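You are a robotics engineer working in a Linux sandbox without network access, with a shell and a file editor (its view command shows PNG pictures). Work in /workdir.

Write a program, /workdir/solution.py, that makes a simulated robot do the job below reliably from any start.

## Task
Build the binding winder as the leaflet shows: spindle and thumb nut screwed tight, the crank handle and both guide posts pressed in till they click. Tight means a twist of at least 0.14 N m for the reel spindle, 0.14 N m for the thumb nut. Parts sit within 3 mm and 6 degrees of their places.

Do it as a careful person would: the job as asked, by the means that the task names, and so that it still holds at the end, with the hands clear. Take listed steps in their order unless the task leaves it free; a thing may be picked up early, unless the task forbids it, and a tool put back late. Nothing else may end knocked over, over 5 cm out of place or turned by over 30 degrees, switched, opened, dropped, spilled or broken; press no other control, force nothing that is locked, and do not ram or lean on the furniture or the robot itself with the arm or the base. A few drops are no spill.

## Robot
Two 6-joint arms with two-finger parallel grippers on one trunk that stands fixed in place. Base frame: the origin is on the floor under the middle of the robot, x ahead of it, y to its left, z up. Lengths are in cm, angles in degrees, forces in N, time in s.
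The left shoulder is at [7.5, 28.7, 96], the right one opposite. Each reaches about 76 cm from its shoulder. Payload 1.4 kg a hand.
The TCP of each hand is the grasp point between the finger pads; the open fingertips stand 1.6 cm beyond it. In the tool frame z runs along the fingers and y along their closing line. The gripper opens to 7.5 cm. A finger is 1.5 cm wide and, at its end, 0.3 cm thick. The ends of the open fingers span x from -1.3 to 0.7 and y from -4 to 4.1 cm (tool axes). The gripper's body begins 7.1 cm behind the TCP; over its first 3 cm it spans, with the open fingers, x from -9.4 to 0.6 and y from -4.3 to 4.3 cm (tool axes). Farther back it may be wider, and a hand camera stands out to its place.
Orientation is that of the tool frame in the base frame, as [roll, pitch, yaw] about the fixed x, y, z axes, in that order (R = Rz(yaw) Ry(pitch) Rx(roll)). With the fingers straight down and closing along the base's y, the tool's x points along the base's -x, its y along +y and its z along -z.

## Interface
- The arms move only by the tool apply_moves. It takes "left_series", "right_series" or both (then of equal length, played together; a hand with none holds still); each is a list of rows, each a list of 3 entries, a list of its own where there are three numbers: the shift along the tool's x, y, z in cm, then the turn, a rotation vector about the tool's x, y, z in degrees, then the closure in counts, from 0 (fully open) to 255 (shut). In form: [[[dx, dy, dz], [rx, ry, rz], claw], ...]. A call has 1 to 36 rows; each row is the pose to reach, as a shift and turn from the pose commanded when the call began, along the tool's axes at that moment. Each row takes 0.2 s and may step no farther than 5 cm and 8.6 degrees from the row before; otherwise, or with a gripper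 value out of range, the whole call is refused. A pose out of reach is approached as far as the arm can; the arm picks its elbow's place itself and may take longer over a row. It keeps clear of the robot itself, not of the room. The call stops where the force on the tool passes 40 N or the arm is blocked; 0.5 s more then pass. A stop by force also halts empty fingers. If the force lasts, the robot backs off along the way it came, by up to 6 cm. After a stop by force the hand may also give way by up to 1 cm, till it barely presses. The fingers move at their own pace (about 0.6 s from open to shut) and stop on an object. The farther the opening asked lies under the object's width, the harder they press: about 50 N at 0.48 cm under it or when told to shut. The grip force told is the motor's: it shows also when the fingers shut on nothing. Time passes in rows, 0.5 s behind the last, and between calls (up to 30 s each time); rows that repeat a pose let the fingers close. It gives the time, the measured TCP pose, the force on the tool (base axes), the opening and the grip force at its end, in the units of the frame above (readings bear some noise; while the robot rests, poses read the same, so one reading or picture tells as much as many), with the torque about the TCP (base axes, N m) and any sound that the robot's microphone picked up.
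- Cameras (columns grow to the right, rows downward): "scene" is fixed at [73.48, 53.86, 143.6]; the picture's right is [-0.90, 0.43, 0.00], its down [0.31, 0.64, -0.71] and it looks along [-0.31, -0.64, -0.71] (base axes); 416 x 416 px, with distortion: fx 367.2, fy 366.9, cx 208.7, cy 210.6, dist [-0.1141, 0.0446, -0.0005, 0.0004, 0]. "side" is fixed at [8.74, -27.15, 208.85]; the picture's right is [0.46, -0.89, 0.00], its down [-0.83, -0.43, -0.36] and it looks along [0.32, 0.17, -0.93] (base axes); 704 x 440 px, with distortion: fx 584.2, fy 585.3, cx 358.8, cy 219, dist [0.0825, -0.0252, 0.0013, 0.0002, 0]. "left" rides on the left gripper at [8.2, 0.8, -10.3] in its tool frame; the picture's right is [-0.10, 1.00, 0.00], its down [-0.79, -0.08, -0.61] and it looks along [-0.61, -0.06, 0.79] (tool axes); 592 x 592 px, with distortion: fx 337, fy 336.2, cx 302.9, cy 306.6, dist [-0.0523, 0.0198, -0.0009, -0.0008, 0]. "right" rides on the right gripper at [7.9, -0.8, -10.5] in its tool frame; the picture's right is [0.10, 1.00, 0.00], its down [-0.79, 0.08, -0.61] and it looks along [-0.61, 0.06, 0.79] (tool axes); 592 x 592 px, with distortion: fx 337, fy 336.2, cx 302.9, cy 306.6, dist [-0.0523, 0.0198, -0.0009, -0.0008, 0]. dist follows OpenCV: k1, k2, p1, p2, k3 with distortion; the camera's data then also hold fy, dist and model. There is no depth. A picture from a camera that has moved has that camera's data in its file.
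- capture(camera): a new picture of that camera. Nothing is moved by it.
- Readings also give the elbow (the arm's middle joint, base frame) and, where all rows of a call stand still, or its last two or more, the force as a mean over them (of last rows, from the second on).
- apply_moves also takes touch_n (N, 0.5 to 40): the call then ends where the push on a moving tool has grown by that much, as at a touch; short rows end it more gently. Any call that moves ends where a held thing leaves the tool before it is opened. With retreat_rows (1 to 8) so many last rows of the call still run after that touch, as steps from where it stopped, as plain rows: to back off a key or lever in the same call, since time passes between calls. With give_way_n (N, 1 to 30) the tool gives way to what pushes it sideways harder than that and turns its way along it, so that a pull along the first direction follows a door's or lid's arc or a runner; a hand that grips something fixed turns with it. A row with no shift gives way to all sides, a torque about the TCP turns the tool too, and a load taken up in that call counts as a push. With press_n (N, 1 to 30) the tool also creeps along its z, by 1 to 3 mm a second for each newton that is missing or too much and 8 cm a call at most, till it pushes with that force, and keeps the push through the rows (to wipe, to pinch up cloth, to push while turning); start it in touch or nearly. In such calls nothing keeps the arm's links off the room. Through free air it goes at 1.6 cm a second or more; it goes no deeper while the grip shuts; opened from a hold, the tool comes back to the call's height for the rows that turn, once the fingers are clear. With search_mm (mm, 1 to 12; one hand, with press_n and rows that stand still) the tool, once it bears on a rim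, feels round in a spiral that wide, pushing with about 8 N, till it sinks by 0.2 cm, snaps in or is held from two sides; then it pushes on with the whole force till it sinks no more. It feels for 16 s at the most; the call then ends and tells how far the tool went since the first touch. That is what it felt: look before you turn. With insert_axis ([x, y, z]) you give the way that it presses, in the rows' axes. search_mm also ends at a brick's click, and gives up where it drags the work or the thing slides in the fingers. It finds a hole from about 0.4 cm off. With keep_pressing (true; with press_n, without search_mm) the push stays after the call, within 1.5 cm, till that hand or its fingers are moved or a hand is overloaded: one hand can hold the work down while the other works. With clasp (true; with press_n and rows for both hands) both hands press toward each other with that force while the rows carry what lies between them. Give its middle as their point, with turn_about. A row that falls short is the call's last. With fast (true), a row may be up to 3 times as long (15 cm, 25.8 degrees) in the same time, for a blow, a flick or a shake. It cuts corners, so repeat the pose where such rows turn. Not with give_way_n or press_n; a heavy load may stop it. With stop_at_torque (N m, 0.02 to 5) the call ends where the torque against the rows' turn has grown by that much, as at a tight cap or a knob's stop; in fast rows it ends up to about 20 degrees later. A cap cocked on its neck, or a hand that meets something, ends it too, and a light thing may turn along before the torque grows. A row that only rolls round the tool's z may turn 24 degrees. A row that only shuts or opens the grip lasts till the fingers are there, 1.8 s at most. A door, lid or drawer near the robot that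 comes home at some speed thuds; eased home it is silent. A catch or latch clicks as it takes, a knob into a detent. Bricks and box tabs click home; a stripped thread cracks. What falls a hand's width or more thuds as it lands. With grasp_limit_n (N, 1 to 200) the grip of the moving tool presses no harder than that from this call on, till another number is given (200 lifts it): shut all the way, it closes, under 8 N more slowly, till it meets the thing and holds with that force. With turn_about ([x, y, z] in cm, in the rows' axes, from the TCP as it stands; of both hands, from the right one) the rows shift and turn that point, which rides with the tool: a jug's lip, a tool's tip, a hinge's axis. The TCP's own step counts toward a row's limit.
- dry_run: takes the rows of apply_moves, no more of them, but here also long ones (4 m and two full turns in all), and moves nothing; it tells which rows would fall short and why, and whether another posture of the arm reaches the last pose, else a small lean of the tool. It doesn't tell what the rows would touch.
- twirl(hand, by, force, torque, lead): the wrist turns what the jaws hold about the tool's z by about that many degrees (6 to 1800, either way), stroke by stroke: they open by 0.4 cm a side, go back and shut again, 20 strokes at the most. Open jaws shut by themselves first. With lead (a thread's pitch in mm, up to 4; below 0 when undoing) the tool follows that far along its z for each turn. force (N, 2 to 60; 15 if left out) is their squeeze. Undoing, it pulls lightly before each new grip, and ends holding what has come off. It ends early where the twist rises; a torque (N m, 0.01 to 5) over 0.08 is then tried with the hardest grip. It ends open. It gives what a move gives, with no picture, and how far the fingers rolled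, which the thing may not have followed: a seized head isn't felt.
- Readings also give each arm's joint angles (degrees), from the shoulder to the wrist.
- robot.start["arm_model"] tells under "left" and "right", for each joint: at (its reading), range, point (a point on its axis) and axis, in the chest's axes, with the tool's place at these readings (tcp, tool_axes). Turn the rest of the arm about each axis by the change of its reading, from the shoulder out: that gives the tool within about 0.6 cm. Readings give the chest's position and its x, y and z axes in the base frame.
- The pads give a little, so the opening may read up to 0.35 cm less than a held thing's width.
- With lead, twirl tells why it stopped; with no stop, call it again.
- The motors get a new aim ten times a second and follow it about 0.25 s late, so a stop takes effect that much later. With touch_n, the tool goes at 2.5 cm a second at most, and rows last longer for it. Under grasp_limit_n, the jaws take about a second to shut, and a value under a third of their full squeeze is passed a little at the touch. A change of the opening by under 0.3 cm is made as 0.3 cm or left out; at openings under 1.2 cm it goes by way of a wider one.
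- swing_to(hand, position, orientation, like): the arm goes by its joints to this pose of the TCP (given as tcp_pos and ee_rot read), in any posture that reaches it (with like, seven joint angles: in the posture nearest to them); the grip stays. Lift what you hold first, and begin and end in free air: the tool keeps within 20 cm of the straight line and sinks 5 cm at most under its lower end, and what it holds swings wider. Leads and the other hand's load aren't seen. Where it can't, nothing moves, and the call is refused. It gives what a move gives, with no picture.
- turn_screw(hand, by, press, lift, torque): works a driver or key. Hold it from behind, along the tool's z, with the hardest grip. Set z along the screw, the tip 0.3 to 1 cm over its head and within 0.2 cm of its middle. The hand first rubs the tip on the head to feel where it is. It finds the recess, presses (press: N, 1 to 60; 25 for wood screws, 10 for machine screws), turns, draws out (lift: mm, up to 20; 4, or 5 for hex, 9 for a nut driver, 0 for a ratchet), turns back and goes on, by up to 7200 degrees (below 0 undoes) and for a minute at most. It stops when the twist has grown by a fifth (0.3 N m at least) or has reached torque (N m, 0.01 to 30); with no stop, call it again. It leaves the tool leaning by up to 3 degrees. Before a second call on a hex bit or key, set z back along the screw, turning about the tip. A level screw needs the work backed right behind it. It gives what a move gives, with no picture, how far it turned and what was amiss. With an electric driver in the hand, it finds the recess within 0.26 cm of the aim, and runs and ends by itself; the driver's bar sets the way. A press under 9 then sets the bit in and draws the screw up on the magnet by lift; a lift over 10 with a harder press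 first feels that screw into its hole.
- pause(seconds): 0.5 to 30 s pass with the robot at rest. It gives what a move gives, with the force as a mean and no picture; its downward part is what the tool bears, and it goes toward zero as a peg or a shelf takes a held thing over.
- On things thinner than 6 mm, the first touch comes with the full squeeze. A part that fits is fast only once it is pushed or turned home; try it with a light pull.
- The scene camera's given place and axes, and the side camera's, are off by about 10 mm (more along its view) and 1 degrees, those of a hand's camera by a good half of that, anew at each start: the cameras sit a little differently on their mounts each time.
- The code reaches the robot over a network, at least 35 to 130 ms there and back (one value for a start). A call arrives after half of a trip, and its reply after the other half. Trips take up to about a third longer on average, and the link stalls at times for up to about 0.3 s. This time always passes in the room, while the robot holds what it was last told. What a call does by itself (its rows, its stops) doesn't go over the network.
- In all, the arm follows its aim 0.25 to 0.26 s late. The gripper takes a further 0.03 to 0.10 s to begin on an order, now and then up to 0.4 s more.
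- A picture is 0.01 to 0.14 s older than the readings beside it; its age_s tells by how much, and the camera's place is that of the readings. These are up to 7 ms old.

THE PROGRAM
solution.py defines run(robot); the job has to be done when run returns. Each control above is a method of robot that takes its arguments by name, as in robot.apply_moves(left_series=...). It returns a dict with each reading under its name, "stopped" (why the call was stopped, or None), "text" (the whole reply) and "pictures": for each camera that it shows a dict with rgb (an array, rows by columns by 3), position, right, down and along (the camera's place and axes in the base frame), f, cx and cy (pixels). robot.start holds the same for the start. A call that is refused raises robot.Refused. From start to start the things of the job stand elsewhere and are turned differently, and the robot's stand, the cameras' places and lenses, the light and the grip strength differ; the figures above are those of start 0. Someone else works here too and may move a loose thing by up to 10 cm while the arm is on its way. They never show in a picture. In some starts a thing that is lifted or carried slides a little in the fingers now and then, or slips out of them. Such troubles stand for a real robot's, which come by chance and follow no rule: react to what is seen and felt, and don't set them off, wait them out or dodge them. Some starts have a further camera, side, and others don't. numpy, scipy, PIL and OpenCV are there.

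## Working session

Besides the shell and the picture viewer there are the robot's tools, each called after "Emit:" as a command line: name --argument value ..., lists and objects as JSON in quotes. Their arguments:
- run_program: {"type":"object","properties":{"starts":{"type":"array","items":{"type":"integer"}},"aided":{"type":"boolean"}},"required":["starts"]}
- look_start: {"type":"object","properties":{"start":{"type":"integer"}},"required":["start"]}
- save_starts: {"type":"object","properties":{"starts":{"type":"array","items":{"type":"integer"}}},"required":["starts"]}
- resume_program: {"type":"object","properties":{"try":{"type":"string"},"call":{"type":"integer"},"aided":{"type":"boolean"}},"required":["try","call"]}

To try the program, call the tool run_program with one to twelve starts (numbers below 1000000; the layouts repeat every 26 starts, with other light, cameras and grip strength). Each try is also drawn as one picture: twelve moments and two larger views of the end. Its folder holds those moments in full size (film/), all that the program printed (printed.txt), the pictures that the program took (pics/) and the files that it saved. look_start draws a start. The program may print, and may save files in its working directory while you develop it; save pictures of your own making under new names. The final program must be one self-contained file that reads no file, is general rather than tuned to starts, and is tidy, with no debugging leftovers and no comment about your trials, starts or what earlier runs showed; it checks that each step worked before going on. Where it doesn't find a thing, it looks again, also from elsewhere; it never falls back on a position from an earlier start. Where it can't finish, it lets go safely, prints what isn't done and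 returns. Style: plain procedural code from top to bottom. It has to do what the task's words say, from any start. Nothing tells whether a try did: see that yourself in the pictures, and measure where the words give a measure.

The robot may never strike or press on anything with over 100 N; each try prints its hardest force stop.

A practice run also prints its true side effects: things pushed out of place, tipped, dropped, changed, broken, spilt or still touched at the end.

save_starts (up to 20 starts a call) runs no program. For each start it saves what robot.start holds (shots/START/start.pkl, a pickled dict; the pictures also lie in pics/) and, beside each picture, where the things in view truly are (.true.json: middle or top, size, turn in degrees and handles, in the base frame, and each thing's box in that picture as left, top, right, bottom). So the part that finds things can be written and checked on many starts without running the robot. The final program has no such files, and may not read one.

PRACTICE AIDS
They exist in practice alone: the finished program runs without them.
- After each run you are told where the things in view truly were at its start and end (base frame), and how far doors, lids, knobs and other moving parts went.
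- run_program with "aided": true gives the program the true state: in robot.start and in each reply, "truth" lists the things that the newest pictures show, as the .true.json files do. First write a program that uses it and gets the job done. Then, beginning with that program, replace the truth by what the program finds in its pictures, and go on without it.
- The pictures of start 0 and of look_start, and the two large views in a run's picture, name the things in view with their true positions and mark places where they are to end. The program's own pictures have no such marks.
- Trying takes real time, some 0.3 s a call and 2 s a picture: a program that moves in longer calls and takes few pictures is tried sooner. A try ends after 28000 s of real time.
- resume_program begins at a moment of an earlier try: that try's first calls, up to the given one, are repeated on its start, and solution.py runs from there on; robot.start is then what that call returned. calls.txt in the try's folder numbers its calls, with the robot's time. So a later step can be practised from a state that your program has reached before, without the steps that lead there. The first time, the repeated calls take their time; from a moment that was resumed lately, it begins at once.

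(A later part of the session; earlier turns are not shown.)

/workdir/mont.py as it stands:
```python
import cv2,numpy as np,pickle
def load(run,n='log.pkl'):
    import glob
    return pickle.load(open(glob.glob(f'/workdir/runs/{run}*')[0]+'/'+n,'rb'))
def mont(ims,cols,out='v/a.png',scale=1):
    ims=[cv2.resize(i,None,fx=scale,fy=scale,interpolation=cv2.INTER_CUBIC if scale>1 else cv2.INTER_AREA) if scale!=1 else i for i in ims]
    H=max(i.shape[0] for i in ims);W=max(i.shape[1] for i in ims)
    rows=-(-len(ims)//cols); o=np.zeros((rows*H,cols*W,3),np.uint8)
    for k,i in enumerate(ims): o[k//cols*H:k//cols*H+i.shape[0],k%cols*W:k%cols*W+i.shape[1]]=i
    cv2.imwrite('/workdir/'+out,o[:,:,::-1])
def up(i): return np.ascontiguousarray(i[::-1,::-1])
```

```bash
cd /workdir; ls runs | tail -5; ls runs/052_start148 runs/052_start148/film; cat t74.py; cat lg.py
```

```text
052_start155
052_start156
052_start157
052_start158
052_start159
runs/052_start148:
calls.txt
cp_crank_525.pkl
cp_cream_305.pkl
cp_nut_361.pkl
cp_post1_557.pkl
cp_roll_273.pkl
cp_spacer_210.pkl
cp_spindle_56.pkl
cp_teal_242.pkl
film
film.png
log.pkl
pics
printed.txt
solution.py

runs/052_start148/film:
00_0s.png
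01_54s.png
02_96s.png
03_188s.png
04_302s.png
05_436s.png
06_683s.png
07_901s.png
08_1108s.png
09_1365s.png
10_1602s.png
11_1889s.png
import lg,numpy as np,core as c,sys,time
from core import *
for run,call in (('048_134',454),('048_134',463),('048_134',472),('048_135',503)):
    L=lg.rd(run)
    e=[e for e in L['log'] if e['call']==call][-1]
    lg.at(e); world.arms_apart=5.8; name='crank'
    p=plan_move(name,goals_for(name)); print(run,call,world.things[name][:3,3],p.cost,p.final,p.hold.across,180-tilt(world.things[name]@p.pick))
    t=time.time()
    try: h,s,w=plan_rake(name); print('  rake',h,s[:3,3],180-tilt(s),w,time.time()-t)
    except Trouble as x: print('  ',x,time.time()-t)
import re,cv2,glob,sys,pickle,os,numpy as np,core as c
from mont import mont
np.set_printoptions(precision=2, suppress=True, linewidth=170)
c.note=lambda *a,**k:None
W=c.world
NM={'winder base':'base','post block':'block','reel spindle':'spindle','spacer ring':'spacer','teal reel flange':'teal','pink binding roll':'roll','cream reel flange':'cream','thumb nut':'nut','crank handle':'crank','guide post':'post'}
def rd(run):
    if '_' in run and 'start' not in run: run=run.replace('_','_start')+'/'
    d=sorted(glob.glob(f'/workdir/runs/{run}*' if run[-1]!='/' else f'/workdir/runs/{run}'))[-1]; L=pickle.load(open(d+'/log.pkl','rb')); W.mat=L['mat']; W.unseen=0; W.arm=L['arm']; W.things=L['things']; L['dir']=d; W.dir=d
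    fs=sorted((f for f in glob.glob(d+'/pics/*.png') if '/000_' not in f),key=lambda f:int(os.path.basename(f).split('_')[0])); ks=[k for k,cl in enumerate(L['calls'],L['call0']+1) if cl['name']=='capture']
    if len(fs)!=len(ks): print('pics',len(fs),len(ks))
    W.files=dict(zip(ks,fs))
    return L
def full(v):
    if v.rgb is None:
        v.rgb=cv2.imread(W.files[v.call])[:,:,::-1].copy(); v.smooth=cv2.GaussianBlur(v.rgb.astype(np.float32),(0,0),1.0)
    return v
def at(e):
    for a in e['arm'].values(): a.__dict__.setdefault('shunned',[])
    W.arm=e['arm']; W.things=dict(e['things']); return [full(v) for v in e['views']]
def tru(t,n):
    return [(*x['centre'],x['yaw'],x['tilt']) for x in t or [] if NM.get(x['name'])==n.rstrip('12')]
def drawn(v,names,centre=None,half=None,size=600):
    if centre is None: m=np.array([296,296.]); r=296
    else: m=c.project(v,centre); r=half*v.K[0,0]/c.norm(centre-v.T[:3,3])
    s=size/2/r; M=np.array([[-s,0,size/2+s*m[0]],[0,-s,size/2+s*m[1]]]); o=cv2.warpAffine(v.rgb,M,(size,size),flags=cv2.INTER_CUBIC if s>1 else cv2.INTER_AREA)
    for n in names:
        T=W.things[n]
        for h,a in W.arm.items():
            if a.held==n: T=v.hands[h][0]@a.grip
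        for p in c.visible_edges(v,n,T)[1]: cv2.circle(o,tuple(np.rint((M@[*p,1])*16).astype(int).tolist()),12,(0,255,0),-1,cv2.LINE_AA,4)
    return o
def name_in(e): return next((x for x in e['text'].split() if x in e['things']),None)
def pics(L,calls,cols=4,half=None,size=400,draw=True):
    ims=[]; seen=set()
    for e in L['log'][::-1]:
        if e['call'] in calls and e['views']:
            n=name_in(e)
            for v in at(e)[::-1]:
                if v.call in seen: continue
                seen.add(v.call)
                o=drawn(v,list(W.things) if draw else [],None if not half else c.middle_of(n,W.things[n]),half,size); cv2.putText(o,f"{v.call} {e['text'][:24]}",(4,14),0,.5,(255,255,0),1); ims.append(o)
    mont(ims[::-1],cols)
def text(L,a,b,skip=(),only=None):
    for e in L['log']:
        w=e['text'].split()[0]
        if a<=e['call']<=b and w not in skip and (not only or w in only):
            n=name_in(e); t=tru(e['truth'],n) if n else []
            print(e['call'],re.sub(r'(?<![0-9])0\.','.',' '.join(e['text'].split())[:130].replace('[ ','[').replace(' ]',']')),*(['T(%.1f %.1f %.1f %d %d)'%x for x in t] if w not in('plan','at','base','carrier') else []))
if __name__=='__main__':
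    L=rd(sys.argv[1]); m=sys.argv[2]
    if m=='t': text(L,int(sys.argv[3]),int(sys.argv[4]),*( [(),sys.argv[5][1:].split(',')] if len(sys.argv)>5 and sys.argv[5][0]=='+' else [sys.argv[5].split(',')] if len(sys.argv)>5 else []))
    if m=='p': pics(L,[int(x) for x in sys.argv[3].split(',')],int(sys.argv[4]),float(sys.argv[5]) or None,int(sys.argv[6]),len(sys.argv)<8)
    if m=='r':
        ims=[]
        for k in sys.argv[3].split(','):
            f=W.files[int(k)]; s=int(sys.argv[5]); o=cv2.resize(cv2.imread(f)[::-1,::-1,::-1],(s,s),interpolation=cv2.INTER_AREA); cv2.putText(o,k,(4,14),0,.5,(255,255,0),1); ims.append(o)
        mont(ims,int(sys.argv[4]))
    if m=='c':
        last=None
        for k,cl in enumerate(L['calls'],L['call0']+1):
            r=cl['reply']
            if int(sys.argv[3])<=k<=int(sys.argv[4]):
                h=(cl['hand'] or [cl['kw'].get('hand')])[0]
                print(k,cl['name'][:5],h and h[0],r.get('clock'),r.get(f'{h}_tcp_pos',''),r.get(f'{h}_finger_gap',''),r.get('stopped') or '',r.get('heard',''),*[tru(r.get('truth'),n) for n in sys.argv[5:]])
```

```bash
cd /workdir; python3 lg.py 052_148 p 617,625 2 14 600
```

```text
(no output)
```

View /workdir/v/a.png

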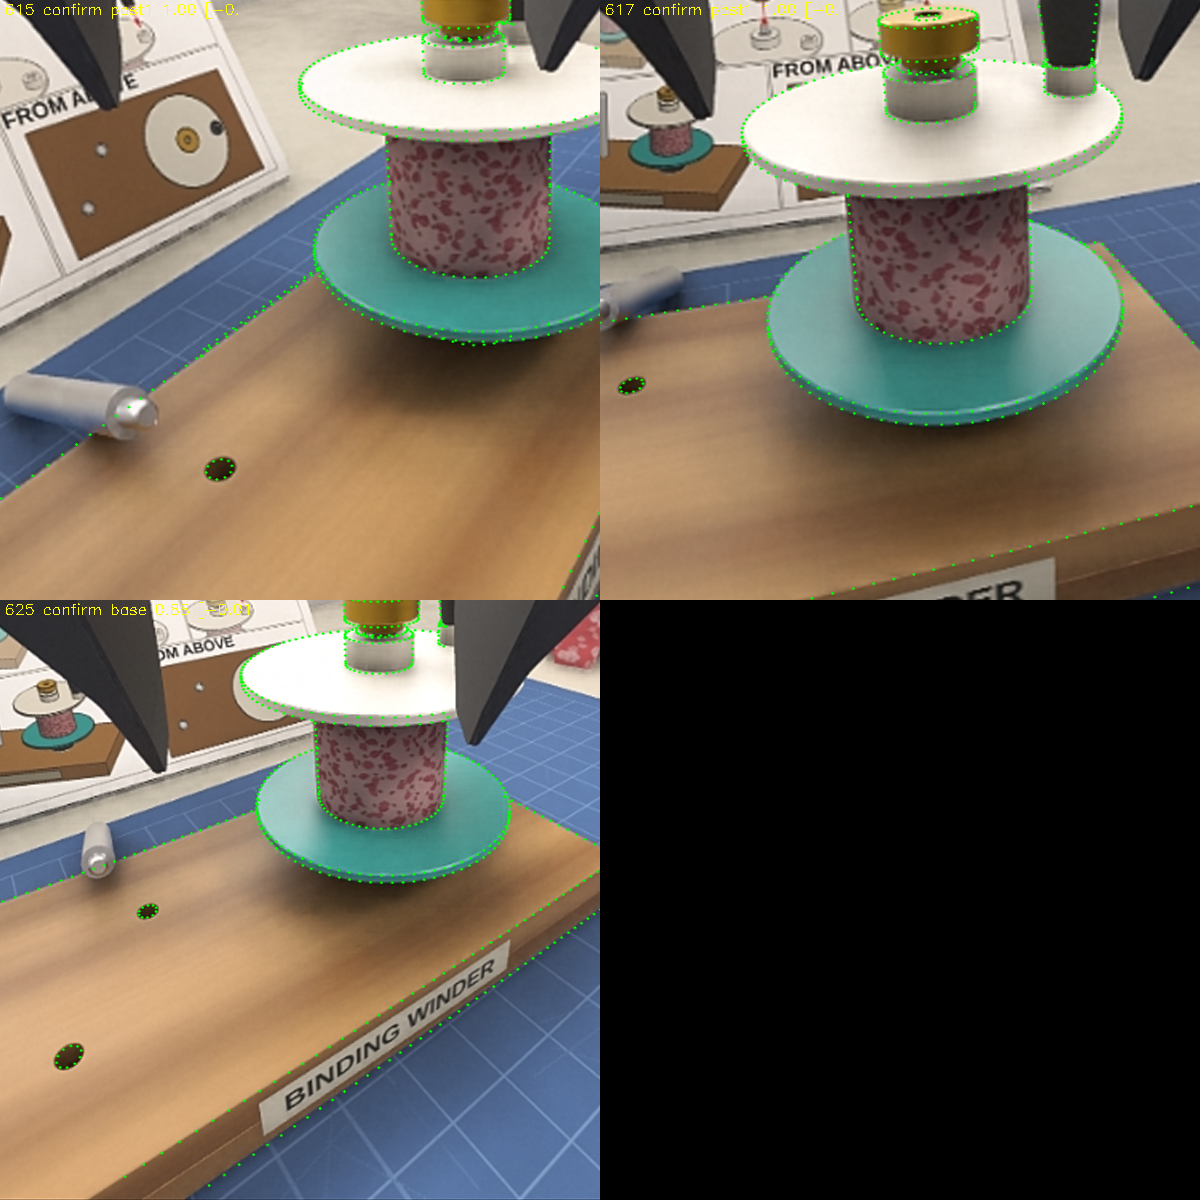

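```bash
cd /workdir; cat src/g_survey.py
```

```text
# ---------------------------------------------------------------- finding the things

def find_mat():
    """Finds the middle of the blue mat in new pictures of all the cameras."""
    x, y = np.meshgrid(np.arange(15, 100, .5), np.arange(-70, 70, .5), indexing="ij")
    votes = np.zeros(x.shape, np.float32)
    for camera in world.robot.start["pictures"]:
        view = make_view(world.robot.capture(camera=camera)["pictures"][camera])
        pixels = project(view, np.stack([x, y, 0 * x + MAT_Z], -1))
        colours = pick_pixels(view.smooth, pixels)
        pale = (colours.min(-1) > .75 * colours.max(-1)) & (colours.min(-1) > 90)
        votes += in_picture(view, pixels) * (is_blue(colours) - .5 * pale - .05)
    score = cv2.boxFilter(votes, -1, tuple(int(n) for n in 4 * MAT_HALF[::-1] + 1), normalize=False, borderType=cv2.BORDER_CONSTANT)
    if score.max() < 800:
        raise Trouble("the mat is not in view")
    best = np.unravel_index(score.argmax(), score.shape)
    world.mat = np.array([x[best], y[best]])


def survey(hand, swing):
    """Looks over this hand's side of the mat from many postures, each swung round by that angle."""
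    views = []
    for ahead, aside, turn, pitch, distance in ((-14, 36, 20, 0, 28), (-8, 38, -10, 15, 28), (-9, 27, -25, 5, 30), (7, 29, 25, 25, 30),
                                                (9, 14, -35, 30, 28), (-11, 12, 40, -10, 27), (-2, 22, 0, 45, 34), (10, 2, 30, 35, 30),
                                                (-10, -2, -40, 10, 27), (3, -8, 0, 25, 32), (-13, 20, -70, 15, 27), (0, 8, 65, 15, 27)):
        point = np.array([world.mat[0] + ahead, world.mat[1] + SIDE[hand] * aside, MAT_Z])
        found = viewpoints(hand, point, distance, heading(point - shoulder(hand)) + SIDE[hand] * (turn + swing), pitch)
        if found:
            travel(hand, found[0][1], 7.5)
            views.append(look(hand))
    return views


# For each thing: its colour, and which of its bodies have it.
LOOKS = {"base": ("wood", slice(2, 3)), "block": ("wood", slice(1)), "teal": ("teal", slice(2)), "cream": ("cream", slice(3)),
         "roll": ("pink", slice(1)), "spacer": ("red", slice(1)), "nut": ("brass", slice(2)), "spindle": ("black", slice(2)),
         "crank": ("black", slice(2, 4)), "post": ("steel", slice(3))}


def enough(name):
    """The share of its outline that must be found. Bare steel and black on black give few edges."""
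    return {"spindle": .36, "crank": .55}.get(name, .5)


def core_of(name):
    """The vertices of the coloured part of a thing, and their middle."""
    points = np.unique(np.vstack([body.points for body in form_of(name).bodies[LOOKS[name.rstrip("12")][1]]]), axis=0)
    return points, (points.min(0) + points.max(0)) / 2


def colour_of(view, kind):
    """Where the picture shows that colour, once the mat has been given its usual blue."""
    sample = view.smooth[::4, ::4].reshape(-1, 3)
    blue = is_blue(sample)
    r, g, b = np.moveaxis(view.smooth * ([60, 85, 130] / np.median(sample[blue], axis=0) if blue.sum() > 50 else 1) + 1, -1, 0)
    green, blue = g / r, b / r
    pixels = np.moveaxis(np.indices(r.shape)[::-1, ::8, ::8], 0, -1)
    on_mat = (np.abs(drop(view.T, rays(view, pixels)) - world.mat) < MAT_HALF - .5).all(1)
    on_mat = cv2.resize(on_mat.reshape(pixels.shape[:2]).astype(np.float32), r.shape[::-1])
    grey = (np.abs(green - 1.06) < .15) & (np.abs(blue - 1.15) < .3)
    return {"wood": (green > .7) & (green < .93) & (blue > .5) & (blue < green - .08), "teal": (green > 1.5) & (b < 1.25 * g),
            "cream": grey & (r > 175 - 65 * on_mat), "pink": (green > .42) & (green < .88) & (blue > green - .02), "red": (green < .48) & (blue < .55),
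            "brass": (green > .62) & (green < 1.2) & (blue < np.where(r > 200, .66, .58) * green), "black": (blue < 1.55) & (blue > .75) & (green > .85) & (g < 72),
            "steel": grey & (r > 55) & (r < 140)}[kind]


def screen(view, name):
    """For each pixel: up to what height other things may hide this one there. It is huge on the hands and on things of like colour."""
    fronts = [(999, T, body) for hand, (S, gap) in view.hands.items() for T, body in hand_bodies(S, gap, hand != view.hand)]
    for other in set(world.things) - {name}:
        T, alike = place_of(other), LOOKS[other.rstrip("12")][0] == LOOKS[name.rstrip("12")][0]
        fronts += [(999 if alike else carry(T, body.points)[:, 2].max(), T, body) for body in form_of(other).bodies]
    heights = np.zeros(view.rgb.shape[:2], np.float32)
    for height, T, body in sorted(fronts, key=lambda front: front[0]):
        points = carry(T, body.points)
        pixels = project(view, points[(points - view.T[:3, 3]) @ view.T[:3, 2] > 1])
        if len(pixels) > 2:
            cv2.fillConvexPoly(heights, cv2.convexHull(np.rint(pixels).astype(np.int32)), float(height))
    return cv2.dilate(heights, np.ones((5, 5), np.uint8))


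def colour_masks(name, views):
    return [(view, np.dstack([colour_of(view, LOOKS[name.rstrip("12")][0]).astype(np.float32), screen(view, name)])) for view in views]


def votes_for(points, masks):
    """The share of the views in which each point shows the thing's colour, of those in which it would."""
    hits, seen = 0, .4
    for view, mask in masks:
        pixels = project(view, points)
        colour, hidden = np.moveaxis(pick_pixels(mask, pixels), -1, 0)
        weight = in_picture(view, pixels) * (hidden < 150) / (1 + (norm(points - view.T[:3, 3]) / 45) ** 4)
        hits, seen = hits + weight * colour, seen + weight * np.where(hidden < points[..., 2], 1, np.maximum(colour, .15))
    return hits / seen


def best_patches(name, masks, ground):
    """Where on the table a patch of the thing's colour and size stands out best; for a box, also how it is turned.

    Shadows are black too, but narrow."""
    box, size, black = form_of(name).box, np.ptp(core_of(name)[0], axis=0), name in ("spindle", "crank")
    grid = np.stack(np.meshgrid(np.arange(-19.8, 23, .33), np.arange(-47, 47, .33), indexing="ij"), -1) + world.mat
    reach = int(1.5 * size[0]) + 8
    cells = np.moveaxis(np.indices((2 * reach + 1,) * 2) - reach, 0, -1) * .33
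    scores, yaws = [], []
    for lift in [box[2] - .2] if box else np.arange(.5, size.max() / 2 + 1.5, .8)[:5]:
        votes = votes_for(np.dstack([grid, ground[map_cells(grid)] + lift]), masks).astype(np.float32)
        broad = cv2.morphologyEx(votes, cv2.MORPH_OPEN, cv2.getStructuringElement(cv2.MORPH_ELLIPSE, (5, 5))) if black else votes
        for yaw in np.arange(-90, 90, 5.0) if box else [0]:
            outside = (np.abs(cells @ spin(2, yaw)[:2, :2]) - size[:2] / 2).max(-1) if box else norm(cells) - .4 * size[0]
            inner, rim = outside < 0, (outside > (.3 if box else .8)) & (outside < 2)
            scores.append(cv2.filter2D(.3 * votes + .7 * broad, -1, inner / inner.sum()) - .8 * cv2.filter2D(votes, -1, rim / rim.sum()))
            yaws.append(yaw)
    off_mat = (np.abs(grid - world.mat) > MAT_HALF).any(-1)
    score, patches = np.max(scores, axis=0) * np.where(off_mat, .85 if black else .6, 1), []
    while len(patches) < 4 + 2 * black and score.max() > .12:
        k = np.unravel_index(score.argmax(), score.shape)
        patches.append(pose([*grid[k], MAT_Z], spin(2, yaws[np.argmax([s[k] for s in scores])])))
        score[norm(grid - grid[k]) < max(2.5, size.max() / 2)] = 0
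    return patches


def border_distances(mask):
    """For each pixel of a colour mask: how far the border of its patches is, holes aside."""
    patches = binary_fill_holes(cv2.morphologyEx(mask[..., 0].astype(np.uint8), cv2.MORPH_OPEN, np.ones((3, 3), np.uint8))).astype(np.uint8)
    return np.dstack([sum(cv2.distanceTransform(side, cv2.DIST_L2, 3) for side in (patches, 1 - patches)), mask[..., 1]])


def silhouette_scores(points, borders, slack):
    """For sets of vertices: how near their outermost ones lie to the border of the colour (0 to 1)."""
    ways, score = circle(1, 0, count=14)[:, :2], 0
    for view, border in borders:
        pixels = project(view, points)
        tips = np.take_along_axis(pixels, (pixels @ ways.T).argmax(1)[..., None], 1)
        distance, hidden = np.moveaxis(pick_pixels(border, tips), -1, 0)
        miss = distance * norm(points.mean((0, 1)) - view.T[:3, 3]) / view.K[0, 0] / slack
        score = score + np.where(in_picture(view, tips) & (hidden < points[..., 2].mean(1, keepdims=True) + 3), 1 / (1 + miss ** 2), .4).mean(1)
    return score / len(borders)


def shaft_scores(poses, borders):
    """How clearly a bar shows along the spindle's shaft at each of these poses (0 to 1)."""
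    points, score = carry(poses, np.outer(np.arange(2.5, 10.6, .8), UP)), 0
    for view, border in borders:
        side = unit(np.cross(poses[:, None, :3, 2], points - view.T[:3, 3]))
        pixels = project(view, points + np.array([-1, -.3, .3, 1])[:, None, None, None] * side)
        a, b, c, d = pick_pixels(view.smooth, pixels)
        bar = np.minimum(norm(a - b), norm(d - c)) / (norm(a + d) / 2 + 60) * ~(is_blue(b) & is_blue(c))
        score = score + (bar.clip(0, .25) * 4 * in_picture(view, pixels).all(0) * (pick_pixels(border, pixels[1])[..., 1] < points[..., 2])).mean(1)
    return score / len(borders)


def resting_poses(name, spot, borders, ground, slants):
    """Poses near a spot in which the thing rests on something and fits the patches of its colour, the best first.

    Each slant is improved on its own; after every round the worse half drops out."""
    (core, middle), random = core_of(name), np.random.default_rng(0)
    poses, size = pose(spot, slants), norm(core - middle).max()
    for spread in (1, 1, .7, .5, .35, .25, .15):
        steps = random.normal(0, [9, 9, 9, size / 4, size / 4, 0], (max(12, 600 // len(poses)), 6)) * spread
        steps[0], steps[:, :3] = 0, steps[:, :3] * (len(slants) > 2)
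        trials = nudged(poses[:, None].repeat(len(steps), 1).reshape(-1, 4, 4), np.tile(steps, (len(poses), 1)))
        trials[:, 2, 3] += lifts(name, trials @ pose(-middle), ground)
        score = silhouette_scores(carry(trials, core - middle), borders, spread * (.3 + size / 8))
        score -= .08 * carry(trials, [form_of(name).weight - middle])[:, 0, 2]
        if name == "spindle":
            score += .6 * shaft_scores(trials @ pose(-middle), borders)
        score = score.reshape(len(poses), -1)
        order = np.argsort(-score.max(1))[:max(16, len(poses) // 2)]
        poses = trials.reshape(*score.shape, 4, 4)[order, score.argmax(1)[order]]
    distinct = [T for k, T in enumerate(poses) if not k or (poses[:k, :3, 2] @ T[:3, 2]).max() < .98]
    return [T @ pose(-middle) for T in distinct[:3]]


def flipped(name, T):
    middle = core_of(name)[1]
    return T @ pose(middle, spin(0, 180)) @ pose(-middle)


def guesses(name, patch, masks, ground, upright):
    """Rough poses of a thing whose colour shows at a patch on the table: upright ones, or those at any slant."""
    if form_of(name).box:
        poses = [patch, patch @ pose(R=spin(2, 180))][:2 * upright]
        return sorted(poses, key=lambda T: -T[:3, 0] @ world.things[name][:3, 0])[:1] if name in world.things else poses
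    near = nearest_views([view for view, _ in masks], patch[:3, 3], 6)
    borders = [(view, border_distances(mask)) for view, mask in masks if any(view is v for v in near)]
    slants = [spin(2, yaw) @ spin(1, slope) for slope in np.arange(14, 180, 14)
              for yaw in np.arange(0, 360, 14 / np.sin(np.radians(slope)))]
    if not borders:
        return []
    if upright:
        return resting_poses(name, patch[:3, 3], borders, ground, np.eye(3)[None])
    poses = resting_poses(name, patch[:3, 3], borders, ground, np.array(slants))
    poses = [sorted([T, flipped(name, T)], key=tilt) if name != "spindle" else [T] for T in poses]
    return [T for both in poses for T in both[:1 if name in ("spacer", "roll") else 2]]


def nearest_views(views, point, count):
    shown = [v for v in views if in_picture(v, project(v, point), 15) and not blocked(point[None], v.T[:3, 3], hand_bodies(*v.hands[v.hand], False), .3)[0]]
    return sorted(shown, key=lambda v: norm(v.T[:3, 3] - point))[:count]


def middle_of(name, T):
    return carry(T, form_of(name).top / 2 * UP)


def resting_ground(name):
    return cv2.erode(table_heights(name), np.ones((3, 3), np.uint8))


def lifts(name, poses, ground):
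    """By how much a thing at these poses must rise or sink to touch the ground."""
    points = carry(poses, form_of(name).rough)
    return (ground[map_cells(points)] - points[..., 2]).max(-1)


def at_rest(name, T):
    """The pose near T in which a thing's weight lies lowest, over the same spot."""
    middle, ground = carry(T, form_of(name).weight), resting_ground(name)
    for step in (3, .6):
        turns = step * (np.indices((15, 15, 1)).reshape(3, -1).T - [7, 7, 0])
        poses = pose(middle, rot(turns)) @ pose(-middle) @ T
        rise = lifts(name, poses, ground)
        T = poses[np.argmin(rise + .002 * norm(turns))]
    return shifted(T, lifts(name, T, ground) * UP)


def settle_fit(name, T, views, loose=1.0):
    """Fits a thing that rests somewhere near T. Returns its pose and the share of its outline that was found."""
    views, about = nearest_views(views, middle_of(name, T), 8), core_of(name)[1][2]
    spread = np.array([.1, .1, 4 * loose, loose / 2, loose / 2, .03])
    if tilt(T) < 1:
        T, share = fit_nearby(name, T, views, spread, .72 * (form_of(name).box is not None))
    else:
        free, free_share = fit_pose(name, T, views, [12, 12, 12, .5, .5, .2 if len(views) > 1 else .08], about=about)
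        for _ in range(2):
            T = at_rest(name, T)
            T, share = fit_pose(name, T, views, spread if tilt(T) < 1 else [1, 1, 12, .5, .5, .06], about=about)
        if free_share - .12 > share:
            T, share = free, free_share - .12
    if name == "cream":
        turns = T @ pose(R=spin(2, np.arange(0, 360, 1.5)))
        T, share = fit_pose(name, turns[np.argmax(socket_scores(turns, views))], views, spread, reaches=(3, 2, 2))
    return T, share


def socket_scores(turns, views):
    """How well the edges of the cream flange's socket show at each of these poses."""
    score = np.zeros(len(turns))
    rims = [(circle(r, z, *SOCKET[:2], 24), r) for r, z, _, _ in SHAPES["socket"].rims]
    local = np.vstack([ring for ring, _ in rims])
    ways = np.vstack([np.cross(UP, ring - SOCKET) / r for ring, r in rims])
    for view in views:
        pixels = project(view, carry(turns, local))
        normals = unit(project(view, carry(turns, local + .05 * ways)) - pixels)[..., ::-1] * [1, -1]
        shown = in_picture(view, pixels) & (pick_pixels(screen(view, "cream"), pixels) < turns[0, 2, 3] + 1.5)
        sharp = np.minimum(contrast(view, pixels, normals), .12)
        score += (shown * (sharp - sharp[shown].mean())).sum(1) / norm(view.T[:3, 3] - turns[0, :3, 3]) if shown.any() else 0
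    return score


def search(name, views):
    """The pose at which the views show a thing best, and its share; no pose if they don't show it."""
    if name.startswith("post") and "block" in world.things:
        taken = [world.things[other][:3, 3] for other in ("post1", "post2") if other != name and other in world.things]
        starts = [T for T in world.things["block"] @ pose(BLOCK_SEATS) if all(norm(T[:3, 3] - p) > 1 for p in taken)]
        T, share = max((settle_fit(name, T, views, .2) for T in starts), key=lambda fit: fit[1])
        if share > .5:
            return T, share
    best, most = None, enough(name) - .05
    masks, ground = colour_masks(name, views), resting_ground(name)
    for patch in best_patches(name, masks, ground):
        for upright in (True, False):
            for T in guesses(name, patch, masks, ground, upright) if most < .72 else ():
                T, share = settle_fit(name, T, views)
                share *= min(1, exposure(name, T, nearest_views(views, middle_of(name, T), 4)) / .7)
                if name == "spindle":
                    share *= min(1, .4 + votes_for(carry(T, circle(1.2, .9)), masks).mean())
                note("guess", name, T[:3, 3], tilt(T), share)
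                if share > most:
                    best, most = T, share + .02
        if most > max(enough(name) + .1, .52):
            break
    note("find_in", name, most - .02, view=views)
    return best, most - .02


def find_in(name, views):
    """Finds a thing in the views. Tells whether it did."""
    T = search(name, views)[0]
    if T is not None:
        moved_to(name, T)
    return T is not None


def look_all_over():
    """Views of the whole mat; from other sides each time."""
    views, swing = [], (0, 25, -25)[world.surveys % 3]
    world.surveys += 1
    for hand in HANDS:
        if world.arm[hand].held is None:
            views += survey(hand, swing)
            park(hand)
    return views


def free_hands(point):
    """The empty hands, the one nearer to the point first."""
    return sorted((hand for hand in HANDS if world.arm[hand].held is None), key=lambda hand: norm(shoulder(hand) - point))


def look_closely(name):
    """A near view of a thing; two from different sides if it does not stand upright."""
    T = world.things[name]
    points = carry(T, np.outer([.1, .5, .9], form_of(name).top * UP))
    for hand in free_hands(points[1]):
        views = []
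        for turn in (0,) if tilt(T) < 1 else (-35, 35):
            views += look_at(hand, points, [name], heading(points[1] - shoulder(hand)) + turn, 15, 26 if name == "base" else 19)
        if views:
            return views
    return []


def look_around(point):
    views = []
    for hand in free_hands(point):
        for turn in (-35, 35):
            views += look_at(hand, [*point[:2], MAT_Z + 1], [], heading(point - shoulder(hand)) + turn, 10, 30)
        park(hand)
    return views


def refind(name, views):
    """Finds a thing anew in near views of the place where it was. Returns how far from there it is, and its share."""
    T = world.things[name]
    starts = [T, flipped(name, T)] if name == "crank" and tilt(T) > 30 else [T]
    found, share = max((settle_fit(name, start, views) for start in starts), key=lambda fit: fit[1])
    note("confirm", name, share, gap_between(found, T), view=views)
    if share < .62:
        other, other_share = search(name, views)
        if other is not None and other_share > share + .02:
            found, share = other, other_share
    if share > enough(name) - .05:
        moved_to(name, found)
    return norm(middle_of(name, found) - middle_of(name, T)), share


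def find(name):
    """Makes sure where a thing is. If it isn't where it was, the search goes round that place and then all over the mat."""
    misses = 0
    for _ in range(7):
        views = look_closely(name) if name in world.things else []
        moved, share = refind(name, views) if views else (0, 0)
        if moved < 3 and share > enough(name) - .05 * (misses > 0):
            return
        if moved < 3 or share < enough(name) - .05:
            misses += 1
            if misses > 3:
                break
            world.unseen = 6
            views += look_around(world.things[name][:3, 3]) if misses == 1 and name in world.things else look_all_over()
            world.unseen = 0
            find_in(name, views)
    raise Trouble("the " + name + " is not to be found")
```

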